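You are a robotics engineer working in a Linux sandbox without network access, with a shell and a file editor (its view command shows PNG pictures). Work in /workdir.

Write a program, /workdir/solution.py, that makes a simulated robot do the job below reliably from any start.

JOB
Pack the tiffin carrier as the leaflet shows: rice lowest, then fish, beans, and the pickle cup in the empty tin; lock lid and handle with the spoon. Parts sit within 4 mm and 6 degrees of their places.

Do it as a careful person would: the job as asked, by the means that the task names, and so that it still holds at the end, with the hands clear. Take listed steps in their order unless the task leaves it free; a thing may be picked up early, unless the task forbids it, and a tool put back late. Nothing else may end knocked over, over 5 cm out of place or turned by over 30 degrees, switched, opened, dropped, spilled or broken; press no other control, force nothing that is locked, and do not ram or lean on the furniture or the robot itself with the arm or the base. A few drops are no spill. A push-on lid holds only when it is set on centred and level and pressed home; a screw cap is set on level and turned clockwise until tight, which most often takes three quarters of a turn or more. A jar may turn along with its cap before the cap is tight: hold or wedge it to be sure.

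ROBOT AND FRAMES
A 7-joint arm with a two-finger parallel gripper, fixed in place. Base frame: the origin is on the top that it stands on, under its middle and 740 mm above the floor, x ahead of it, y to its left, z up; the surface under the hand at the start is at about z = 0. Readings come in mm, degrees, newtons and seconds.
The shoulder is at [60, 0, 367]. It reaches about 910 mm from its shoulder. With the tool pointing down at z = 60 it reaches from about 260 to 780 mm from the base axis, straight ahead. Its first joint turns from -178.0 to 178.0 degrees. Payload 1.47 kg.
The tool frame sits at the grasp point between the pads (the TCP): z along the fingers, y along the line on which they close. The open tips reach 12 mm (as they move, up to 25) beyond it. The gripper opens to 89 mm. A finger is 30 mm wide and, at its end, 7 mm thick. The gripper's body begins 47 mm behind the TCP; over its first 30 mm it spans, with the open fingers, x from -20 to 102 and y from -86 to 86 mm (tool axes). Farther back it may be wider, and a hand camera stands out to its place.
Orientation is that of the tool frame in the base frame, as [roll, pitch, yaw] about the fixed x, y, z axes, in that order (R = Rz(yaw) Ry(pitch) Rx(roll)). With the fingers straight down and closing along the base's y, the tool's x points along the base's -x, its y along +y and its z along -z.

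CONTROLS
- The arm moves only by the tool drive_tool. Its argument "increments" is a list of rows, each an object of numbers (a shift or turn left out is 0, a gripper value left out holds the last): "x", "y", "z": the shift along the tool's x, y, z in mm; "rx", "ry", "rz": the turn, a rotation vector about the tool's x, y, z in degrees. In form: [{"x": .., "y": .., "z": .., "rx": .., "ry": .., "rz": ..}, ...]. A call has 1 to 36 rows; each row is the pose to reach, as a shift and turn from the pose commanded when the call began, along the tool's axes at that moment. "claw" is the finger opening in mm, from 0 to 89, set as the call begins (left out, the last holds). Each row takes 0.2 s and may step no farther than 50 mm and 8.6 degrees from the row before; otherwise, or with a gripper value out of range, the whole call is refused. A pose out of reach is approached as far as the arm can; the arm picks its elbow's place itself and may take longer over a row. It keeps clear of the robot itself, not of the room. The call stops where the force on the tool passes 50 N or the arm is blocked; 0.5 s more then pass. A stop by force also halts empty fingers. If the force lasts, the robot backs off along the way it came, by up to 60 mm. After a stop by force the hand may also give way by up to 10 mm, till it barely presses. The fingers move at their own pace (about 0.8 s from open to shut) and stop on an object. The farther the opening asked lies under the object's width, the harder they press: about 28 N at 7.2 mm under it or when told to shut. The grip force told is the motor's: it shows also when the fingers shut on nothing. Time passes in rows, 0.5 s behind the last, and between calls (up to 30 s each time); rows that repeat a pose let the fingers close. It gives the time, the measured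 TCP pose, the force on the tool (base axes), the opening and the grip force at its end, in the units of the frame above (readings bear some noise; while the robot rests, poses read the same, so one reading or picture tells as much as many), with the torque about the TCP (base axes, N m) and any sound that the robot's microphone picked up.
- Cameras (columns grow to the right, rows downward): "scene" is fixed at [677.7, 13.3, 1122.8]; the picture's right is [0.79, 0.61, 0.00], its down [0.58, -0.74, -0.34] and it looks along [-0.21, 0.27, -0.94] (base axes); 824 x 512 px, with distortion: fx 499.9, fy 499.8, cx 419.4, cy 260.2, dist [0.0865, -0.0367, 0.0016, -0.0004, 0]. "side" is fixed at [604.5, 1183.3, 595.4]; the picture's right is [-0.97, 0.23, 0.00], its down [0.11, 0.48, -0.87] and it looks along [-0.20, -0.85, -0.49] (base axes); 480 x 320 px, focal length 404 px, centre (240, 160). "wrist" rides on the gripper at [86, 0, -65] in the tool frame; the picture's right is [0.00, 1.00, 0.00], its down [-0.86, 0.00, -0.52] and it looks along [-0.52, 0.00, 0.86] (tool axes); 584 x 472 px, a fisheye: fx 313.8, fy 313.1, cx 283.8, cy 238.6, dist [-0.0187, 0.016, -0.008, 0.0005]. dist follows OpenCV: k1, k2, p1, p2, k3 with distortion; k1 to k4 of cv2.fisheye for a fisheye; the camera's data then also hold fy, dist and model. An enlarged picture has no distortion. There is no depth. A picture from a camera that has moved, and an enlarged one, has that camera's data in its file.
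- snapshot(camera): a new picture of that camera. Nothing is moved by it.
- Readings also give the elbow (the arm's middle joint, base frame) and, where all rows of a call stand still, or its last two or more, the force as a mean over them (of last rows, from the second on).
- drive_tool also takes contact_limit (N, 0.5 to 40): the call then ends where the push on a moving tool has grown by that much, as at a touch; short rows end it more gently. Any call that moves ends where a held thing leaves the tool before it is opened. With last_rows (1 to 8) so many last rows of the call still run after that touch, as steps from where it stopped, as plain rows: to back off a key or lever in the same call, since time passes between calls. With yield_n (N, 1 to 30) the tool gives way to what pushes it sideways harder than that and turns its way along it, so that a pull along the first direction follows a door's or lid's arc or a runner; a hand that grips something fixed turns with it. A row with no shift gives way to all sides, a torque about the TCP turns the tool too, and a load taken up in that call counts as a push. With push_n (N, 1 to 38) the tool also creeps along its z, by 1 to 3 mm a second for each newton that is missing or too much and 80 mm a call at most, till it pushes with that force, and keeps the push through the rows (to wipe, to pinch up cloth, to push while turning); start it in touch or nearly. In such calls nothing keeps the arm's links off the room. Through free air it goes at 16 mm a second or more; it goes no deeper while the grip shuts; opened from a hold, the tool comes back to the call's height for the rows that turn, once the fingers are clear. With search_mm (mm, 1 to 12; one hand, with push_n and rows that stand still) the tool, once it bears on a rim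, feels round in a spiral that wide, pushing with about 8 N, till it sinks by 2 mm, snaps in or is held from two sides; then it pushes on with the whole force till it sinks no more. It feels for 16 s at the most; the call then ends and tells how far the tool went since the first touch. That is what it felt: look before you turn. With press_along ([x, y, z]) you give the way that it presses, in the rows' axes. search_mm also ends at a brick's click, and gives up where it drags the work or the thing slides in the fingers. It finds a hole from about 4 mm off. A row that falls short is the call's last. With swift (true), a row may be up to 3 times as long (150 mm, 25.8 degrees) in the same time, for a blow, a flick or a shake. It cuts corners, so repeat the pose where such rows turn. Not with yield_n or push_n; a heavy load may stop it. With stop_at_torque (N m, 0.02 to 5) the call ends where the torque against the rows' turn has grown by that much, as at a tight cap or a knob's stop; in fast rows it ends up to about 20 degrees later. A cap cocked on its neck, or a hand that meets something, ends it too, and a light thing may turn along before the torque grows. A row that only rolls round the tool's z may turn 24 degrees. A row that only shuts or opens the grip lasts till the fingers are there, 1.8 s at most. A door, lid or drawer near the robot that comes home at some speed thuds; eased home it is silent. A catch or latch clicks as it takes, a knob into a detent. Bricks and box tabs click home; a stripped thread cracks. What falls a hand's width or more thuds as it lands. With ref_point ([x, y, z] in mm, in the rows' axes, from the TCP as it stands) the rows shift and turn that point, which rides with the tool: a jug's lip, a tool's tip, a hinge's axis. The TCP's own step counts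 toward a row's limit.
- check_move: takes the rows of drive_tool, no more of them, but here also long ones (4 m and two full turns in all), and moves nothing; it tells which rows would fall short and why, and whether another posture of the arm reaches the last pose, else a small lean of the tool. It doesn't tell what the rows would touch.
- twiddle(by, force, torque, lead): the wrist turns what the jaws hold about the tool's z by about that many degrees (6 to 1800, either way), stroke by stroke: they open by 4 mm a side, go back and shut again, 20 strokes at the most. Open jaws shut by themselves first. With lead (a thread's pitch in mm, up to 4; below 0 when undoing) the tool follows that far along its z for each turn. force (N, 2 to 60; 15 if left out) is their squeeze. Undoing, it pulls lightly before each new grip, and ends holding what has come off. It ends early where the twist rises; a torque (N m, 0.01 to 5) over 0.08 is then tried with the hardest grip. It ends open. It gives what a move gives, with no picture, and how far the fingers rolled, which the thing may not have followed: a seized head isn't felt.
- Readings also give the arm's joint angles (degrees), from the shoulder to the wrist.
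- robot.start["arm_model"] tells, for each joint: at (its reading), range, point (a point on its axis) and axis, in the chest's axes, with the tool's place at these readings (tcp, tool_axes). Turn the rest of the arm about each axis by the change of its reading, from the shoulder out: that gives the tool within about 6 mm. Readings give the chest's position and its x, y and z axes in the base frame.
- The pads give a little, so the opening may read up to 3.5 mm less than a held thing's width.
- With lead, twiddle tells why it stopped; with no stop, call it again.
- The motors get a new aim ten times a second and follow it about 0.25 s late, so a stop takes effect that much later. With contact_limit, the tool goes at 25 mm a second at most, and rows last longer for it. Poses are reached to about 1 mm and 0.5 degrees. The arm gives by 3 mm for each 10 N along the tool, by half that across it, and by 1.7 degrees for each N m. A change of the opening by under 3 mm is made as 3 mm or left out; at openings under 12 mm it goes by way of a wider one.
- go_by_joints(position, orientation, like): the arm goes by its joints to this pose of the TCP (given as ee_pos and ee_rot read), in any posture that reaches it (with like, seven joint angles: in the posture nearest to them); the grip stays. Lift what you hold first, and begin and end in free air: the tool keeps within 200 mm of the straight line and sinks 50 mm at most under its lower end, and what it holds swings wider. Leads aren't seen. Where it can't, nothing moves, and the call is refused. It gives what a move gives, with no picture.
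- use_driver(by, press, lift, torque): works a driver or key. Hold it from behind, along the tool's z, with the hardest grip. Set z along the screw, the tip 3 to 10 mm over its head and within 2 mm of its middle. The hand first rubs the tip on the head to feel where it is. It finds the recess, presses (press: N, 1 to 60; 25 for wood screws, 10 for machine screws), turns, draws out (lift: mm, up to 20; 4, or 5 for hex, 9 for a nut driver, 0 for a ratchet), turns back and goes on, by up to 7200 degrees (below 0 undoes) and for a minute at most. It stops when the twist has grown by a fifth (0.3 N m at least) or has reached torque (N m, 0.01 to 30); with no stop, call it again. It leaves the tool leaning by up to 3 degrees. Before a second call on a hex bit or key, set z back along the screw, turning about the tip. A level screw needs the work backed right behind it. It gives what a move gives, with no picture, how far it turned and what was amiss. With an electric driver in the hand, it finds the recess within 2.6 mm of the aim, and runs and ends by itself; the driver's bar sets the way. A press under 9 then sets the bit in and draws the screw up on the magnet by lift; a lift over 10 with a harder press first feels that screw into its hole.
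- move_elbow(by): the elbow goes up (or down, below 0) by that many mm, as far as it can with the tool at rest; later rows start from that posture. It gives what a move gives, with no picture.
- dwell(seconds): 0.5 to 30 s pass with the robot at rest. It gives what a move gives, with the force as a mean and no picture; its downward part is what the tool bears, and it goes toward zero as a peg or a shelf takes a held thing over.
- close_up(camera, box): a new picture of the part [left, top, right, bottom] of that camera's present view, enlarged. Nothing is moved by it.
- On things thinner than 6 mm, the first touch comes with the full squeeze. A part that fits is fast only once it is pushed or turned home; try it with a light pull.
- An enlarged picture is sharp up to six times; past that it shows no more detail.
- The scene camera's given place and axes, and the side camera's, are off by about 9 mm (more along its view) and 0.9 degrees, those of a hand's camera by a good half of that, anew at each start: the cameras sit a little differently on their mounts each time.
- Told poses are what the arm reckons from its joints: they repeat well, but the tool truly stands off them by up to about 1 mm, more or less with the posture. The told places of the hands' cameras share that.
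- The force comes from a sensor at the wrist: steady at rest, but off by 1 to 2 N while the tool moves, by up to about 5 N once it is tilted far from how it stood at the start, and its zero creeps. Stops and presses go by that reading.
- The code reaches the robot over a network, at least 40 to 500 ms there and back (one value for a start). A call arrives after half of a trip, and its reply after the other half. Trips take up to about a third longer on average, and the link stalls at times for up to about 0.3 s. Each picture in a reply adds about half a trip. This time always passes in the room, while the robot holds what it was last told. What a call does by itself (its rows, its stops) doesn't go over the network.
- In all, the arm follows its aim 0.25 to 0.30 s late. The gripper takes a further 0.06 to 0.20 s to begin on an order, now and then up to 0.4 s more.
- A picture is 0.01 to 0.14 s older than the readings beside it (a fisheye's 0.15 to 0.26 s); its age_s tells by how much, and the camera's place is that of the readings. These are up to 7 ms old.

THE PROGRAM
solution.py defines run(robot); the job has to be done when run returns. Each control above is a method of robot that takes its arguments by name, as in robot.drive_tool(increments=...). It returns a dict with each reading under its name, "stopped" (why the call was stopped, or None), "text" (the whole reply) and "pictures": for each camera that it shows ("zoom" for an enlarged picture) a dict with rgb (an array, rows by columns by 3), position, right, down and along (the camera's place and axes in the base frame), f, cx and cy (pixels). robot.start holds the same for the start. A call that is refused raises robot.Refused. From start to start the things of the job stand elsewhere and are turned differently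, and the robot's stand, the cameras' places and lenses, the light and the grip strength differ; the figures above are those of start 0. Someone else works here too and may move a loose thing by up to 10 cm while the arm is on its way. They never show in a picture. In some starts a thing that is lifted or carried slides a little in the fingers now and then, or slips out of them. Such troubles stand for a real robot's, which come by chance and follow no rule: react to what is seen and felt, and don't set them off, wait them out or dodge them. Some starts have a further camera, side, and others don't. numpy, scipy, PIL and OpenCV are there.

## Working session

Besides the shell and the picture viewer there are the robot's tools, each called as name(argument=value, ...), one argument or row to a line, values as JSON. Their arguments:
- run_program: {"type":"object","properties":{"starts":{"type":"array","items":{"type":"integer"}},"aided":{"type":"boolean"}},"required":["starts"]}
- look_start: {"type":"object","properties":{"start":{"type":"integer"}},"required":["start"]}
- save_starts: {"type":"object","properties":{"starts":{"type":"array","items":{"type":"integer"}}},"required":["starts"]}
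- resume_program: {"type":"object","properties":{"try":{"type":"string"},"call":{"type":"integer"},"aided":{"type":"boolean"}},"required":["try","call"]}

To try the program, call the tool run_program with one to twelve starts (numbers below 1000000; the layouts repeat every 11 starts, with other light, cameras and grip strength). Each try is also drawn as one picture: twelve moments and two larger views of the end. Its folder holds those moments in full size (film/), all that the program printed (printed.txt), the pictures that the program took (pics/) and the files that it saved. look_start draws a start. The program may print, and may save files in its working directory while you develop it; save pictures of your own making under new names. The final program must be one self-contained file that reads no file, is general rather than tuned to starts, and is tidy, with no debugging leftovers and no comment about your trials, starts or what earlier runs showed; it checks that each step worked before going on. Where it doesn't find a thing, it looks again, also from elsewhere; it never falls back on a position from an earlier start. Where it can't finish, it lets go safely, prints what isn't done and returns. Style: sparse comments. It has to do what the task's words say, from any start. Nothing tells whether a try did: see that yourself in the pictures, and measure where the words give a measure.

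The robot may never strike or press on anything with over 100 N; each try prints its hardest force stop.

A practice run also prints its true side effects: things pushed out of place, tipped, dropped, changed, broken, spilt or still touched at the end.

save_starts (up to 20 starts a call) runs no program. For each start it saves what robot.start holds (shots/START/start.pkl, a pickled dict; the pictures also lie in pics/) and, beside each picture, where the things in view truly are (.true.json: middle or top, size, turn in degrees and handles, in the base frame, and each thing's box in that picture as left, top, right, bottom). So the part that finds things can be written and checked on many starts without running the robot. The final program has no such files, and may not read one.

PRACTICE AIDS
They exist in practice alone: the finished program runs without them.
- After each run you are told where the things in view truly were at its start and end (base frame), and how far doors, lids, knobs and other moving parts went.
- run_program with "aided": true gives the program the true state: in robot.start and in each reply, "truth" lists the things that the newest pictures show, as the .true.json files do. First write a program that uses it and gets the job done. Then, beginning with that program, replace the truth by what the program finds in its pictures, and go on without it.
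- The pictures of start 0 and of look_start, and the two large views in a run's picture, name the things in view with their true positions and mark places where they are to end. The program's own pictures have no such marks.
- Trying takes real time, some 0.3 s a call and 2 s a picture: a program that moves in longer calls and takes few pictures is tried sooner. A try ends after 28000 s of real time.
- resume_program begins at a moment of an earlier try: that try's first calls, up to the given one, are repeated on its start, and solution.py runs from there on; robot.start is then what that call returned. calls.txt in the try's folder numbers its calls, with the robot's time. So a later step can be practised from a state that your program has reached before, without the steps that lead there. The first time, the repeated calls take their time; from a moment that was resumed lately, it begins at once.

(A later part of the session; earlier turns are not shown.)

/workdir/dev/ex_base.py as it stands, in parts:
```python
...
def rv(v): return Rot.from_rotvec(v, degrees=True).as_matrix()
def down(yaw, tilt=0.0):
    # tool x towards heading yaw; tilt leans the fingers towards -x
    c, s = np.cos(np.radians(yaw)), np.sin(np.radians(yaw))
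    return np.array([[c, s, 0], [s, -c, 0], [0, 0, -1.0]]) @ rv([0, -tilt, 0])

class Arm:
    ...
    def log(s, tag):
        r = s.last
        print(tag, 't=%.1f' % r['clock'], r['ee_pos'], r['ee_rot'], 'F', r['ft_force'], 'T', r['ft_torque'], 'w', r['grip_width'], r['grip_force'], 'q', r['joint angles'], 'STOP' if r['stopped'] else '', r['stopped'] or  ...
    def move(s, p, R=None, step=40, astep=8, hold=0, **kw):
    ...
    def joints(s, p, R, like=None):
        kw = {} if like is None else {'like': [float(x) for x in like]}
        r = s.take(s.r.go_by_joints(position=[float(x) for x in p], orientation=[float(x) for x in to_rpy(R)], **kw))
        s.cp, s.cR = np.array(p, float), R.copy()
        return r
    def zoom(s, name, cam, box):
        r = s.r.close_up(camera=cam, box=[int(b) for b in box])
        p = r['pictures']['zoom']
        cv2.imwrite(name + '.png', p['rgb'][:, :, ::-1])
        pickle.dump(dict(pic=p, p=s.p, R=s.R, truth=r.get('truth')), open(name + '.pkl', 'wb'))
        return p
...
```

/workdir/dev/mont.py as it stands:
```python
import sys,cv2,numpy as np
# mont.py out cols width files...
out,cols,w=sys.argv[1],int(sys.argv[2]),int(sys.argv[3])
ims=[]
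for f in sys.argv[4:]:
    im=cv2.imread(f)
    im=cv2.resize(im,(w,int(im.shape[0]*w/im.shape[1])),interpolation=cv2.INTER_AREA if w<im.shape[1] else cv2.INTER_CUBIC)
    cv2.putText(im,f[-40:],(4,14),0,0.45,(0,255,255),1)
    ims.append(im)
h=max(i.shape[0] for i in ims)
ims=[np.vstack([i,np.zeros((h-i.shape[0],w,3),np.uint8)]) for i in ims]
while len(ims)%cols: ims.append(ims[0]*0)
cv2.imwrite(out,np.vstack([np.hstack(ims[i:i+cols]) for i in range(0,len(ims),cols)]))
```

View /workdir/pics/a.png

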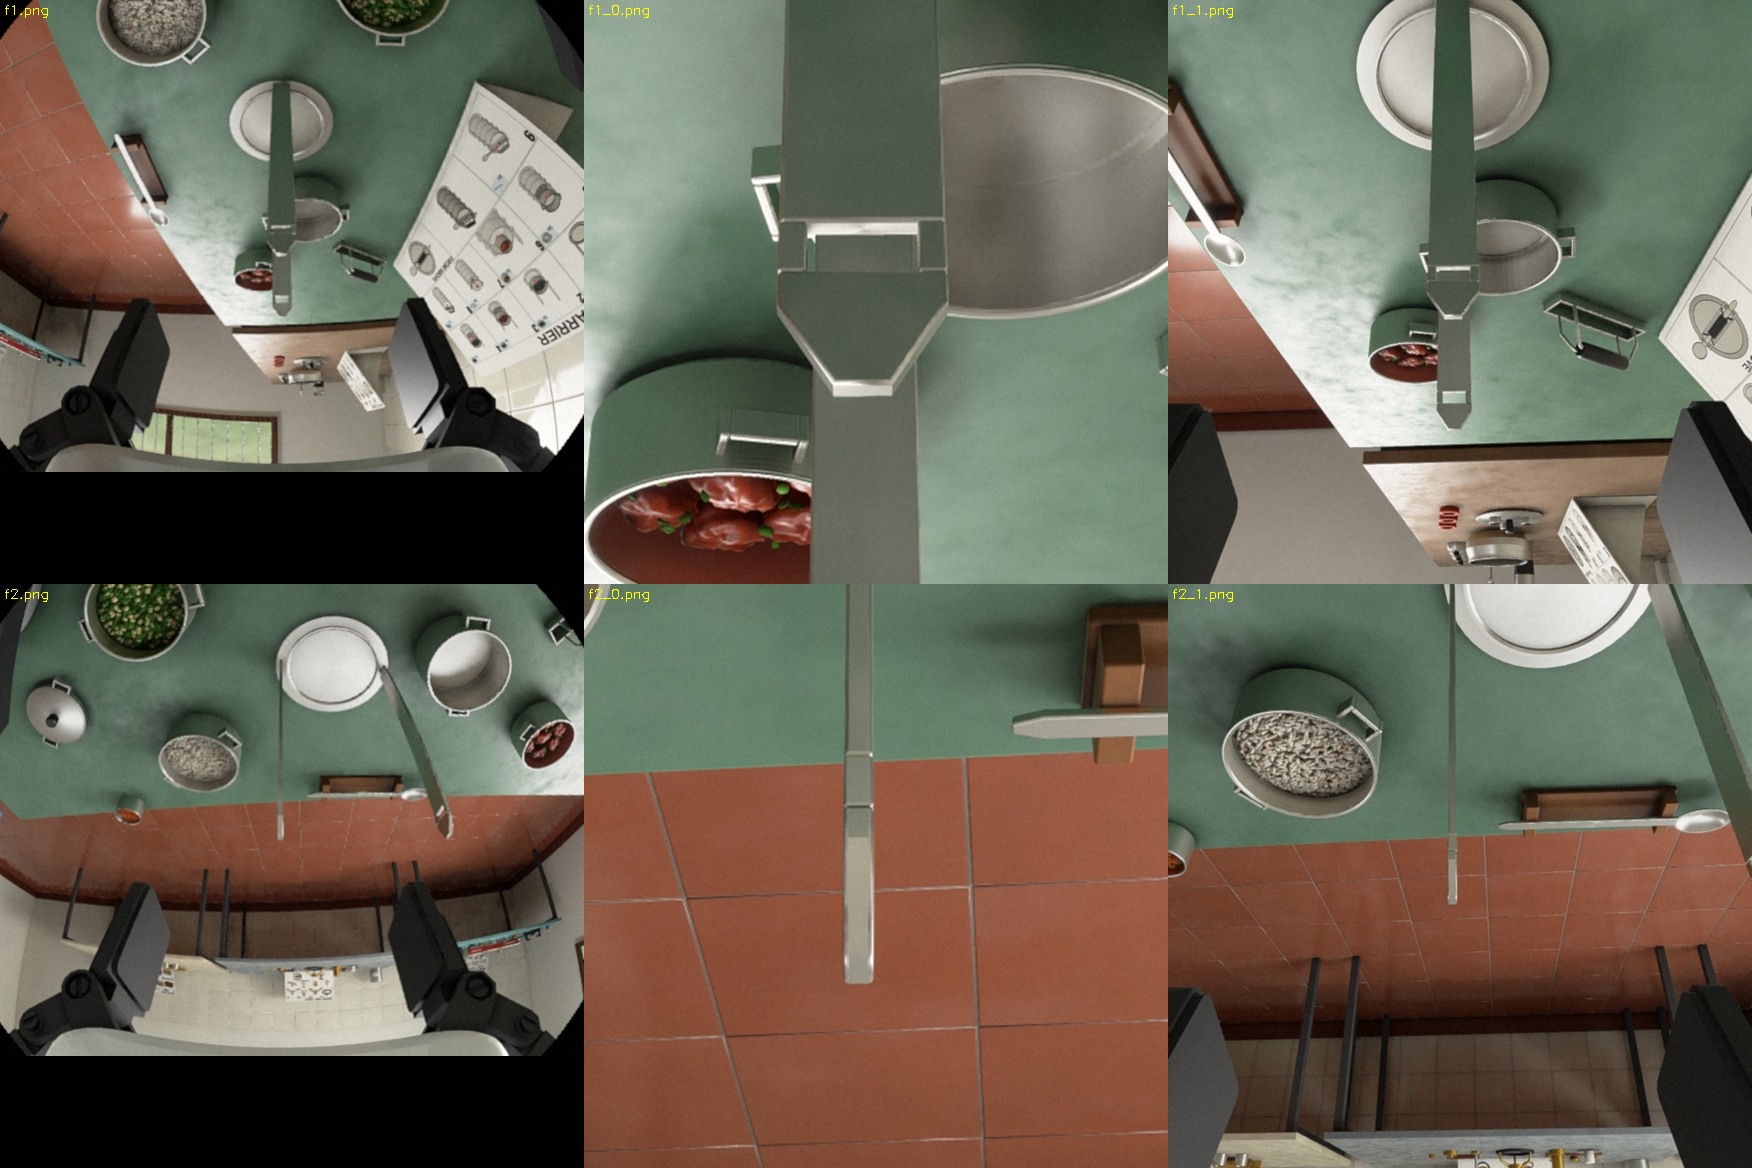

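View /workdir/pics/b.png

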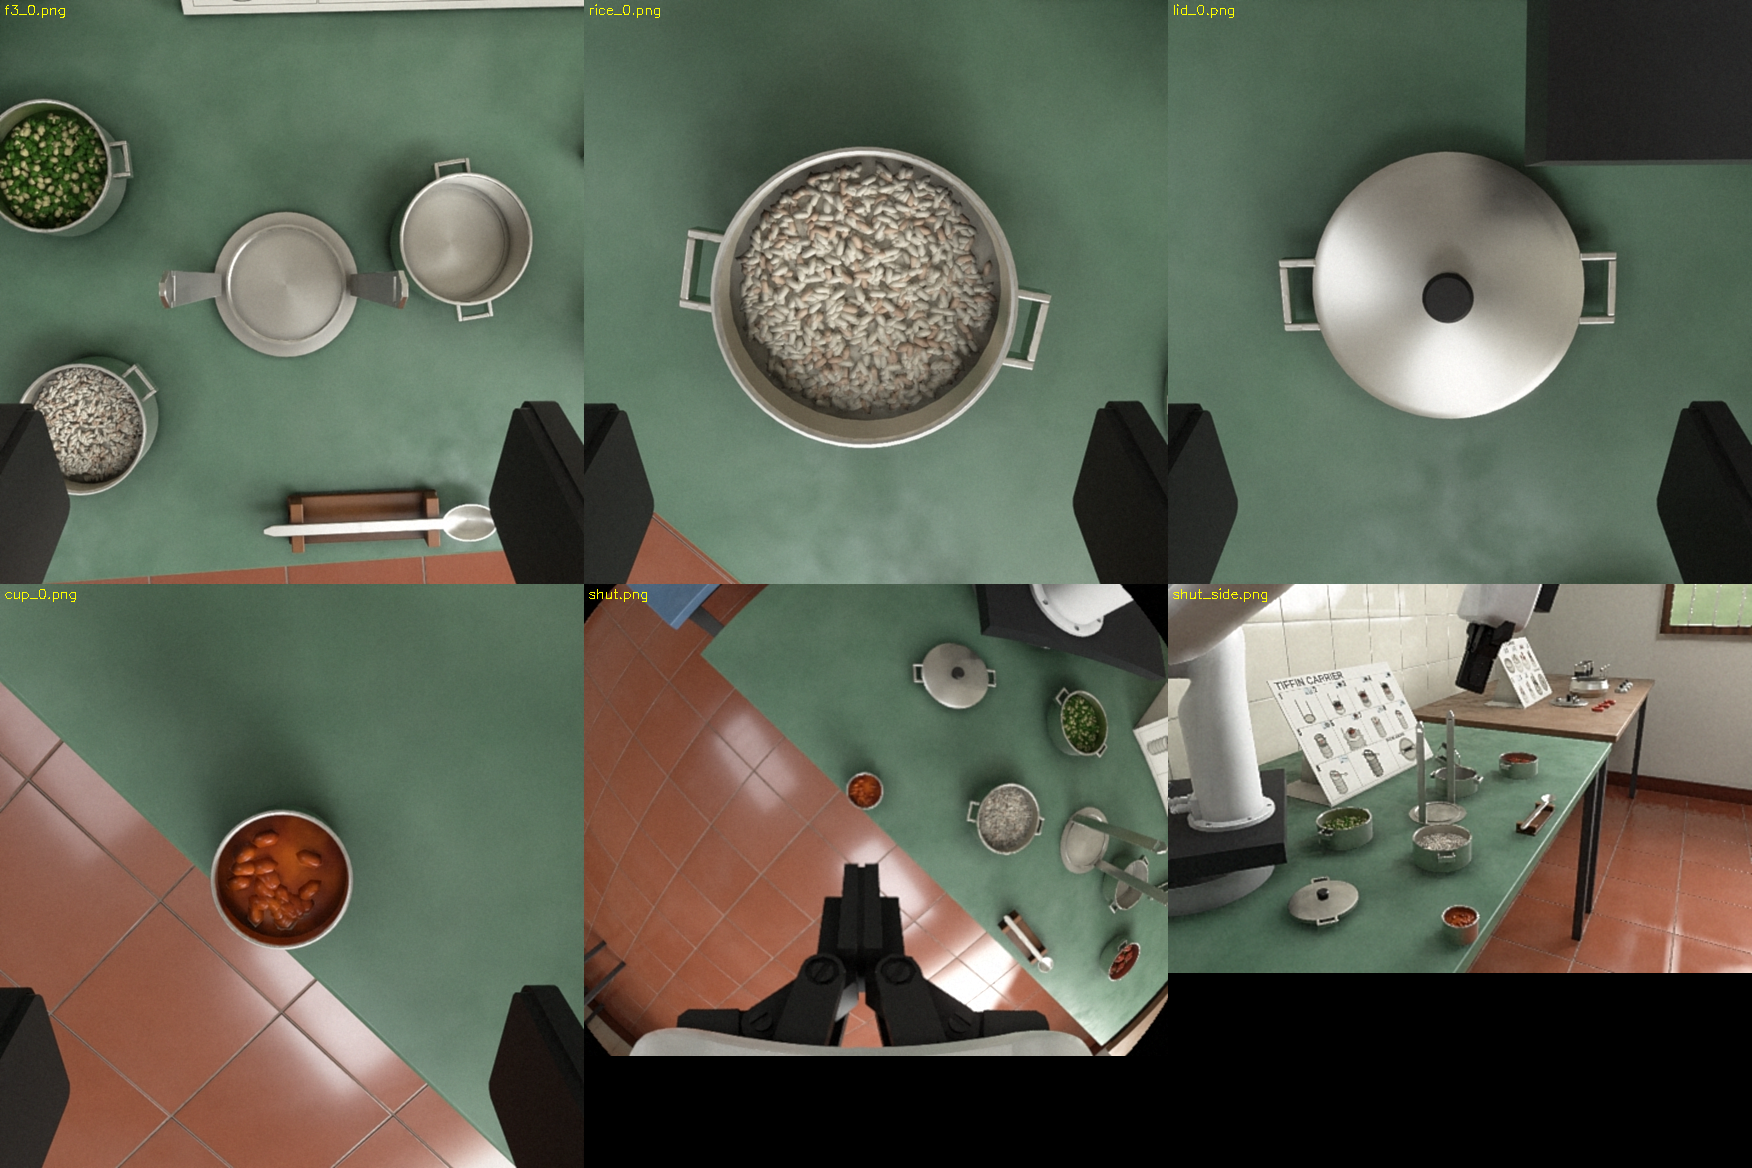

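```bash
cd /workdir/dev; cat > ex2.py <<'EOF'
def run(robot):
    a = Arm(robot)
    S = robot.start
    a.move([430, 105, 400], down(180))
    a.joints([430, 105, 400], down(180), like=[15, -10, 0, 120, 0, 70, -165]); a.log('j')
    def box(P, half):
        cp = a.p + a.R @ np.array([86, 0, -65]); d = P - cp
        x, y, z = d @ a.R @ np.array([0, 1, 0]), d @ a.R @ np.array([-.856, 0, -.518]), d @ a.R @ np.array([-.518, 0, .856])
        r = np.hypot(x, y); th = np.arctan2(r, z)
        u, v = 284 + 313 * th * x / max(r, 1e-6), 238 + 313 * th * y / max(r, 1e-6)
        h = half / np.linalg.norm(d) * 313
        return [max(0, u - h), max(0, v - h), min(583, u + h), min(471, v + h)]
    def view(name, target, yaw, tilt, dist, half, off=0):
        R = down(yaw, tilt)
        look = R @ rv([0, -off, 0]) @ np.array([-0.518, 0, 0.856])
        p = np.array(target, float) - look * dist - R @ np.array([86, 0, -65])
        a.move([a.p[0], a.p[1], 300])
        try:
            j1 = np.degrees(np.arctan2(p[1], p[0] - 60))
            a.joints([p[0], p[1], 300], R, like=[j1, 0, 0, 110, 0, 70, (j1 - yaw + 180) % 360 - 180])
        except Exception as e:
            print(name, e); return
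        a.move(p, R, hold=2); a.log(name)
        a.zoom(name, 'wrist', box(np.array(target, float), half))
    T = {t['name']: t for t in S['truth']}
    c = T['rice tin']['centre']
    for i, (y, t, d) in enumerate([(180, -31, 220), (90, -31, 220), (270, -31, 220), (20, -10, 200), (130, 0, 200)]):
        view('rice%d' % i, [c[0], c[1], 40], y, t, d, 75)
    view('rice5', [c[0], c[1], 25], 260, 20, 240, 75, 18)
    view('rice6', [c[0], c[1], 25], 350, 15, 240, 75, 18)
    c = T['carrier lid']['centre']
    view('lid0', [c[0], c[1], 10], 0, -20, 220, 75)
    view('lid1', [c[0], c[1], 10], 0, 20, 240, 75, 18)
    view('lid2', [c[0], c[1], 10], 300, 20, 240, 75, 18)
    c = T['pickle cup']['centre']
    view('cup0', [c[0], c[1], 30], 180, -31, 200, 35)
    view('cup1', [c[0], c[1], 15], 300, 20, 200, 35, 18)
    c = T['locking spoon']['centre']
    view('spoon0', c, 133, -31, 230, 105)
    view('spoon1', c, 313, -31, 230, 105)
    view('spoon2', c, 223, 20, 260, 105, 15)
    view('spoon3', c, 280, 10, 230, 105, 18)
    u = np.array([np.cos(np.radians(43)), np.sin(np.radians(43)), 0])
    view('spoon4', c + 70 * u, 313, -10, 160, 35, 0)
    view('spoon5', c - 70 * u, 313, -10, 160, 35, 0)
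    view('spoon6', c + 70 * u, 313, 15, 190, 35, 20)
    c = T['carrying handle']['centre']
    view('han0', c, 279, -31, 220, 75)
    view('han1', c, 189, -31, 220, 75)
    view('han2', c, 279, 15, 240, 75, 18)
    c = T['empty tin']['centre']
    view('emp0', [c[0], c[1], 40], 300, -15, 240, 75)
    c = T['chilli fish tin']['centre']
    view('fish0', [c[0], c[1], 40], 200, -10, 200, 75)
    view('fish1', [c[0], c[1], 40], 270, 10, 200, 75)
    c = np.array(T['carrier frame']['centre']); y = 41
    u = np.array([np.cos(np.radians(y)), np.sin(np.radians(y)), 0])
    top = np.array([c[0], c[1], 200])
    view('fr0', top - 55 * u, y + 180, 40, 190, 25, 12)
    view('fr1', top + 55 * u, y + 0, 20, 190, 25, 0)
    view('fr2', top - 55 * u, y + 270, 20, 190, 25, 0)
    view('fr3', top + 55 * u, y + 270, 20, 190, 25, 0)
    view('fr4', top, y + 270, -31, 200, 70, 0)
    view('fr5', top, y + 180, -31, 200, 70, 0)
    view('fr6', top * [1, 1, 0], y + 270, 0, 400, 70, 0)
    a.move([a.p[0], a.p[1], 350])
    a.zoom('side0', 'side', [150, 130, 300, 280])
    a.zoom('side1', 'side', [110, 190, 210, 270])
    a.zoom('side2', 'side', [220, 190, 320, 260])
EOF
cat ex_base.py ex2.py > ../solution.py
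```

```text
(no output)
```

run_program(
  starts=[3],
  aided=true,
)

```text
start 3: the program ran to its end; ended at 217 s after 124 calls; force stops 0; side effects: none; picture: runs/005_start3/film.png
truly, at the start (base frame, mm): carrier frame middle [432.0, 105.0, 106.0], turned 41.0 degrees; rice tin middle [385.0, -80.0, 23.0], turned -101.0 degrees; chilli fish tin middle [703.0, 281.0, 23.0], turned -151.0 degrees; bean tin middle [236.0, 54.0, 23.0], turned 48.0 degrees; empty tin middle [512.0, 220.0, 23.0], turned -40.0 degrees; pickle cup middle [349.0, -281.0, 15.0], turned 140.0 degrees; carrier lid middle [181.0, -150.0, 13.0], turned 91.0 degrees; carrying handle middle [553.0, 407.0, 30.0], turned -81.0 degrees; locking spoon middle [617.0, 8.0, 19.0], turned 43.0 degrees; leaflet middle [315.0, 430.0, 133.0], turned 42.0 degrees
truly, at the end (base frame, mm): carrier frame middle [432.0, 105.0, 106.0], turned 41.0 degrees; rice tin middle [385.0, -80.0, 23.0], turned -101.0 degrees; chilli fish tin middle [703.0, 281.0, 23.0], turned -151.0 degrees; bean tin middle [236.0, 54.0, 23.0], turned 48.0 degrees; empty tin middle [512.0, 220.0, 23.0], turned -40.0 degrees; pickle cup middle [349.0, -281.0, 15.0], turned 140.0 degrees; carrier lid middle [181.0, -150.0, 13.0], turned 91.0 degrees; carrying handle middle [553.0, 407.0, 30.0], turned -81.0 degrees; locking spoon middle [617.0, 8.0, 19.0], turned 43.0 degrees; spoon rest middle [608.0, 0.0, 10.0], turned 43.0 degrees
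[-26.7, 60.6, 31.5, 61.7, -6.6, 86.4, -135.2]   []
spoon1 t=124.5 [589.8, 36.9, 148.6] [179.9, -31.0, -46.8] F [0.0, -0.2, 0.5] T [0.06, -0.01, 0.02] w 88.8 0.1 q [29.9, 23.5, -22.0, 126.1, -50.8, 22.5, 103.7]   []
spoon2 t=131.2 [518.4, -84.1, 92.4] [-180.0, 20.0, -137.0] F [0.4, -0.3, -0.1] T [0.04, 0.05, 0.03] w 88.8 0.0 q [-14.7, 23.1, 3.1, 133.9, 53.7, 18.8, 74.3]   []
spoon3 t=138.1 [634.5, -92.2, 87.5] [179.8, 10.1, -80.0] F [-0.1, -0.6, 0.2] T [0.08, -0.01, 0.0] w 88.8 0.1 q [-10.3, 43.4, -1.8, 95.4, 14.7, 46.1, 57.7]   []
spoon4 t=144.7 [657.5, 67.0, 89.1] [180.0, -10.0, -47.1] F [0.2, -0.5, 0.4] T [0.07, 0.02, 0.02] w 88.8 0.1 q [10.2, 41.4, -2.3, 101.3, -12.7, 32.3, 66.2]   []
spoon5 t=152.8 [555.7, -28.2, 89.4] [180.0, -10.0, -47.0] F [-0.1, -0.1, -0.1] T [0.03, -0.03, 0.02] w 88.8 0.0 q [4.4, 27.0, -6.6, 128.4, -13.4, 18.2, 58.3]   []
spoon6 it found no way there; nothing moved
han0 it found no way there; nothing moved
han1 it found no way there; nothing moved
han2 t=164.7 [571.6, 291.6, 93.6] [-179.9, 15.0, -80.8] F [0.1, -0.2, 0.3] T [0.01, 0.03, -0.01] w 88.8 0.0 q [24.5, 39.8, 2.1, 103.0, 23.1, 35.0, 88.1]   []
emp0 t=170.8 [512.3, 218.9, 185.4] [180.0, -15.0, -60.1] F [-0.1, -0.2, 0.4] T [0.04, -0.01, 0.02] w 88.8 0.1 q [34.9, 17.9, -4.2, 119.8, -19.8, 44.3, 105.4]   []
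fish0 it found no way there; nothing moved
fish1 t=180.0 [703.0, 244.5, 142.1] [-179.9, 10.0, -89.8] F [0.0, -0.3, 0.3] T [0.05, 0.01, 0.0] w 88.8 0.1 q [16.0, 53.6, 3.4, 68.6, 8.3, 54.9, 103.2]   []
fr0 it found no way there; nothing moved
fr1 t=188.3 [507.3, 170.5, 288.2] [179.9, 19.9, 40.9] F [0.0, -0.2, 0.4] T [0.03, -0.01, 0.0] w 88.8 0.1 q [22.3, 19.0, 1.7, 97.2, -6.3, 82.9, -15.1]   []
fr2 t=193.3 [420.6, 34.9, 287.5] [180.0, 20.2, -48.8] F [-0.1, -0.4, 0.4] T [0.03, 0.01, -0.02] w 88.8 0.0 q [-12.6, -7.1, 9.1, 130.5, 16.1, 71.8, 38.0]   []
fr3 t=197.8 [502.7, 107.0, 288.3] [-180.0, 20.0, -49.1] F [0.0, -0.5, 0.3] T [0.06, 0.03, -0.02] w 88.8 0.0 q [4.5, 8.1, 1.3, 113.2, 17.0, 71.2, 47.7]   []
fr4 t=202.8 [406.3, 135.2, 300.2] [179.9, -31.1, -48.9] F [0.0, -0.5, 0.3] T [0.08, -0.01, 0.04] w 88.8 0.0 q [28.7, -19.1, 8.1, 144.9, -34.6, 56.6, 105.5]   []
fr5 t=207.9 [462.1, 130.7, 300.1] [-179.8, -30.8, -139.0] F [-0.3, -0.4, 0.1] T [0.05, -0.05, 0.02] w 88.8 0.0 q [31.6, 16.8, -9.3, 100.0, -7.2, 92.7, 162.5]   []
fr6 t=214.1 [511.1, 13.6, 277.4] [-180.0, 0.1, -48.9] F [-0.1, -0.2, 0.5] T [0.03, -0.01, 0.0] w 88.8 0.1 q [13.7, -0.1, -12.1, 125.6, 0.1, 54.6, 50.5]   []
```

```bash
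cd /workdir/runs/005_start3; head -14 printed.txt; python3 ../../dev/mont.py ../../pics/a.png 3 584 rice4.png rice5.png rice6.png lid1.png lid2.png cup1.png;  python3 ../../dev/mont.py ../../pics/b.png 3 584 spoon0.png spoon2.png spoon3.png spoon4.png spoon5.png han2.png; python3 ../../dev/mont.py ../../pics/c.png 3 584 emp0.png fish1.png fr1.png fr4.png fr5.png fr6.png side0.png side1.png side2.png
```

```text
j t=3.4 [429.6, 104.8, 399.5] [-180.0, 0.0, 180.0] F [-0.1, -0.2, 0.2] T [0.03, -0.01, 0.0] w 88.8 0.1 q [19.2, -18.4, -2.8, 123.7, -0.9, 74.7, -163.2]   []
rice0 t=14.4 [424.4, -80.4, 160.2] [-180.0, -31.0, -179.9] F [-0.3, -0.4, 0.2] T [0.05, -0.04, -0.03] w 88.8 0.0 q [9.0, 21.9, -19.6, 119.2, 1.4, 70.7, 167.8]   []
rice1 t=25.5 [384.7, -119.1, 159.8] [-179.9, -30.8, 89.9] F [-0.2, -0.1, 0.2] T [0.0, 0.02, -0.03] w 88.8 0.0 q [-9.0, 8.5, -25.1, 139.2, 34.6, 57.3, -149.6]   []
rice2 t=35.5 [384.6, -39.9, 159.3] [179.9, -31.1, -90.0] F [-0.2, 0.1, 0.5] T [0.02, -0.06, 0.04] w 88.8 0.1 q [5.0, -2.0, 3.3, 153.1, -46.6, 44.5, 136.8]   []
rice3 t=44.3 [383.7, -80.4, 147.6] [-179.9, -9.9, 20.0] F [0.0, 0.0, 0.3] T [0.01, 0.01, -0.01] w 88.8 0.1 q [-47.3, -7.9, 36.0, 161.9, 32.1, 18.8, -61.3]   []
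rice4 t=50.9 [373.5, -66.5, 146.0] [-179.8, 0.1, 129.9] F [-0.1, 0.0, 0.5] T [-0.01, -0.03, 0.0] w 88.8 0.0 q [30.7, -8.3, -45.1, 159.0, -13.2, 27.6, -132.2]   []
rice5 t=59.8 [363.6, -199.2, 78.7] [180.0, 19.9, -100.0] F [-0.1, -0.3, 0.2] T [0.02, 0.02, -0.01] w 88.8 0.0 q [-47.8, 19.2, 7.7, 140.9, 27.3, 33.4, 35.1]   []
rice6 t=66.9 [499.5, -100.2, 89.1] [-179.9, 15.2, -10.1] F [-0.2, -0.5, 0.4] T [0.05, -0.04, -0.02] w 88.8 0.1 q [-12.3, 30.1, -0.3, 117.4, -0.5, 47.7, -2.1]   []
TEXT clock: 74.2
ee_pos: [164.6, -149.8, 237.7]
ee_rot: [-180.0, -20.0, 0.0]
ft_force: [-0.1, 0.0, 0.5]
ft_torque: [-0.01, -0.01, 0.0]
grip_width: 88.8
```

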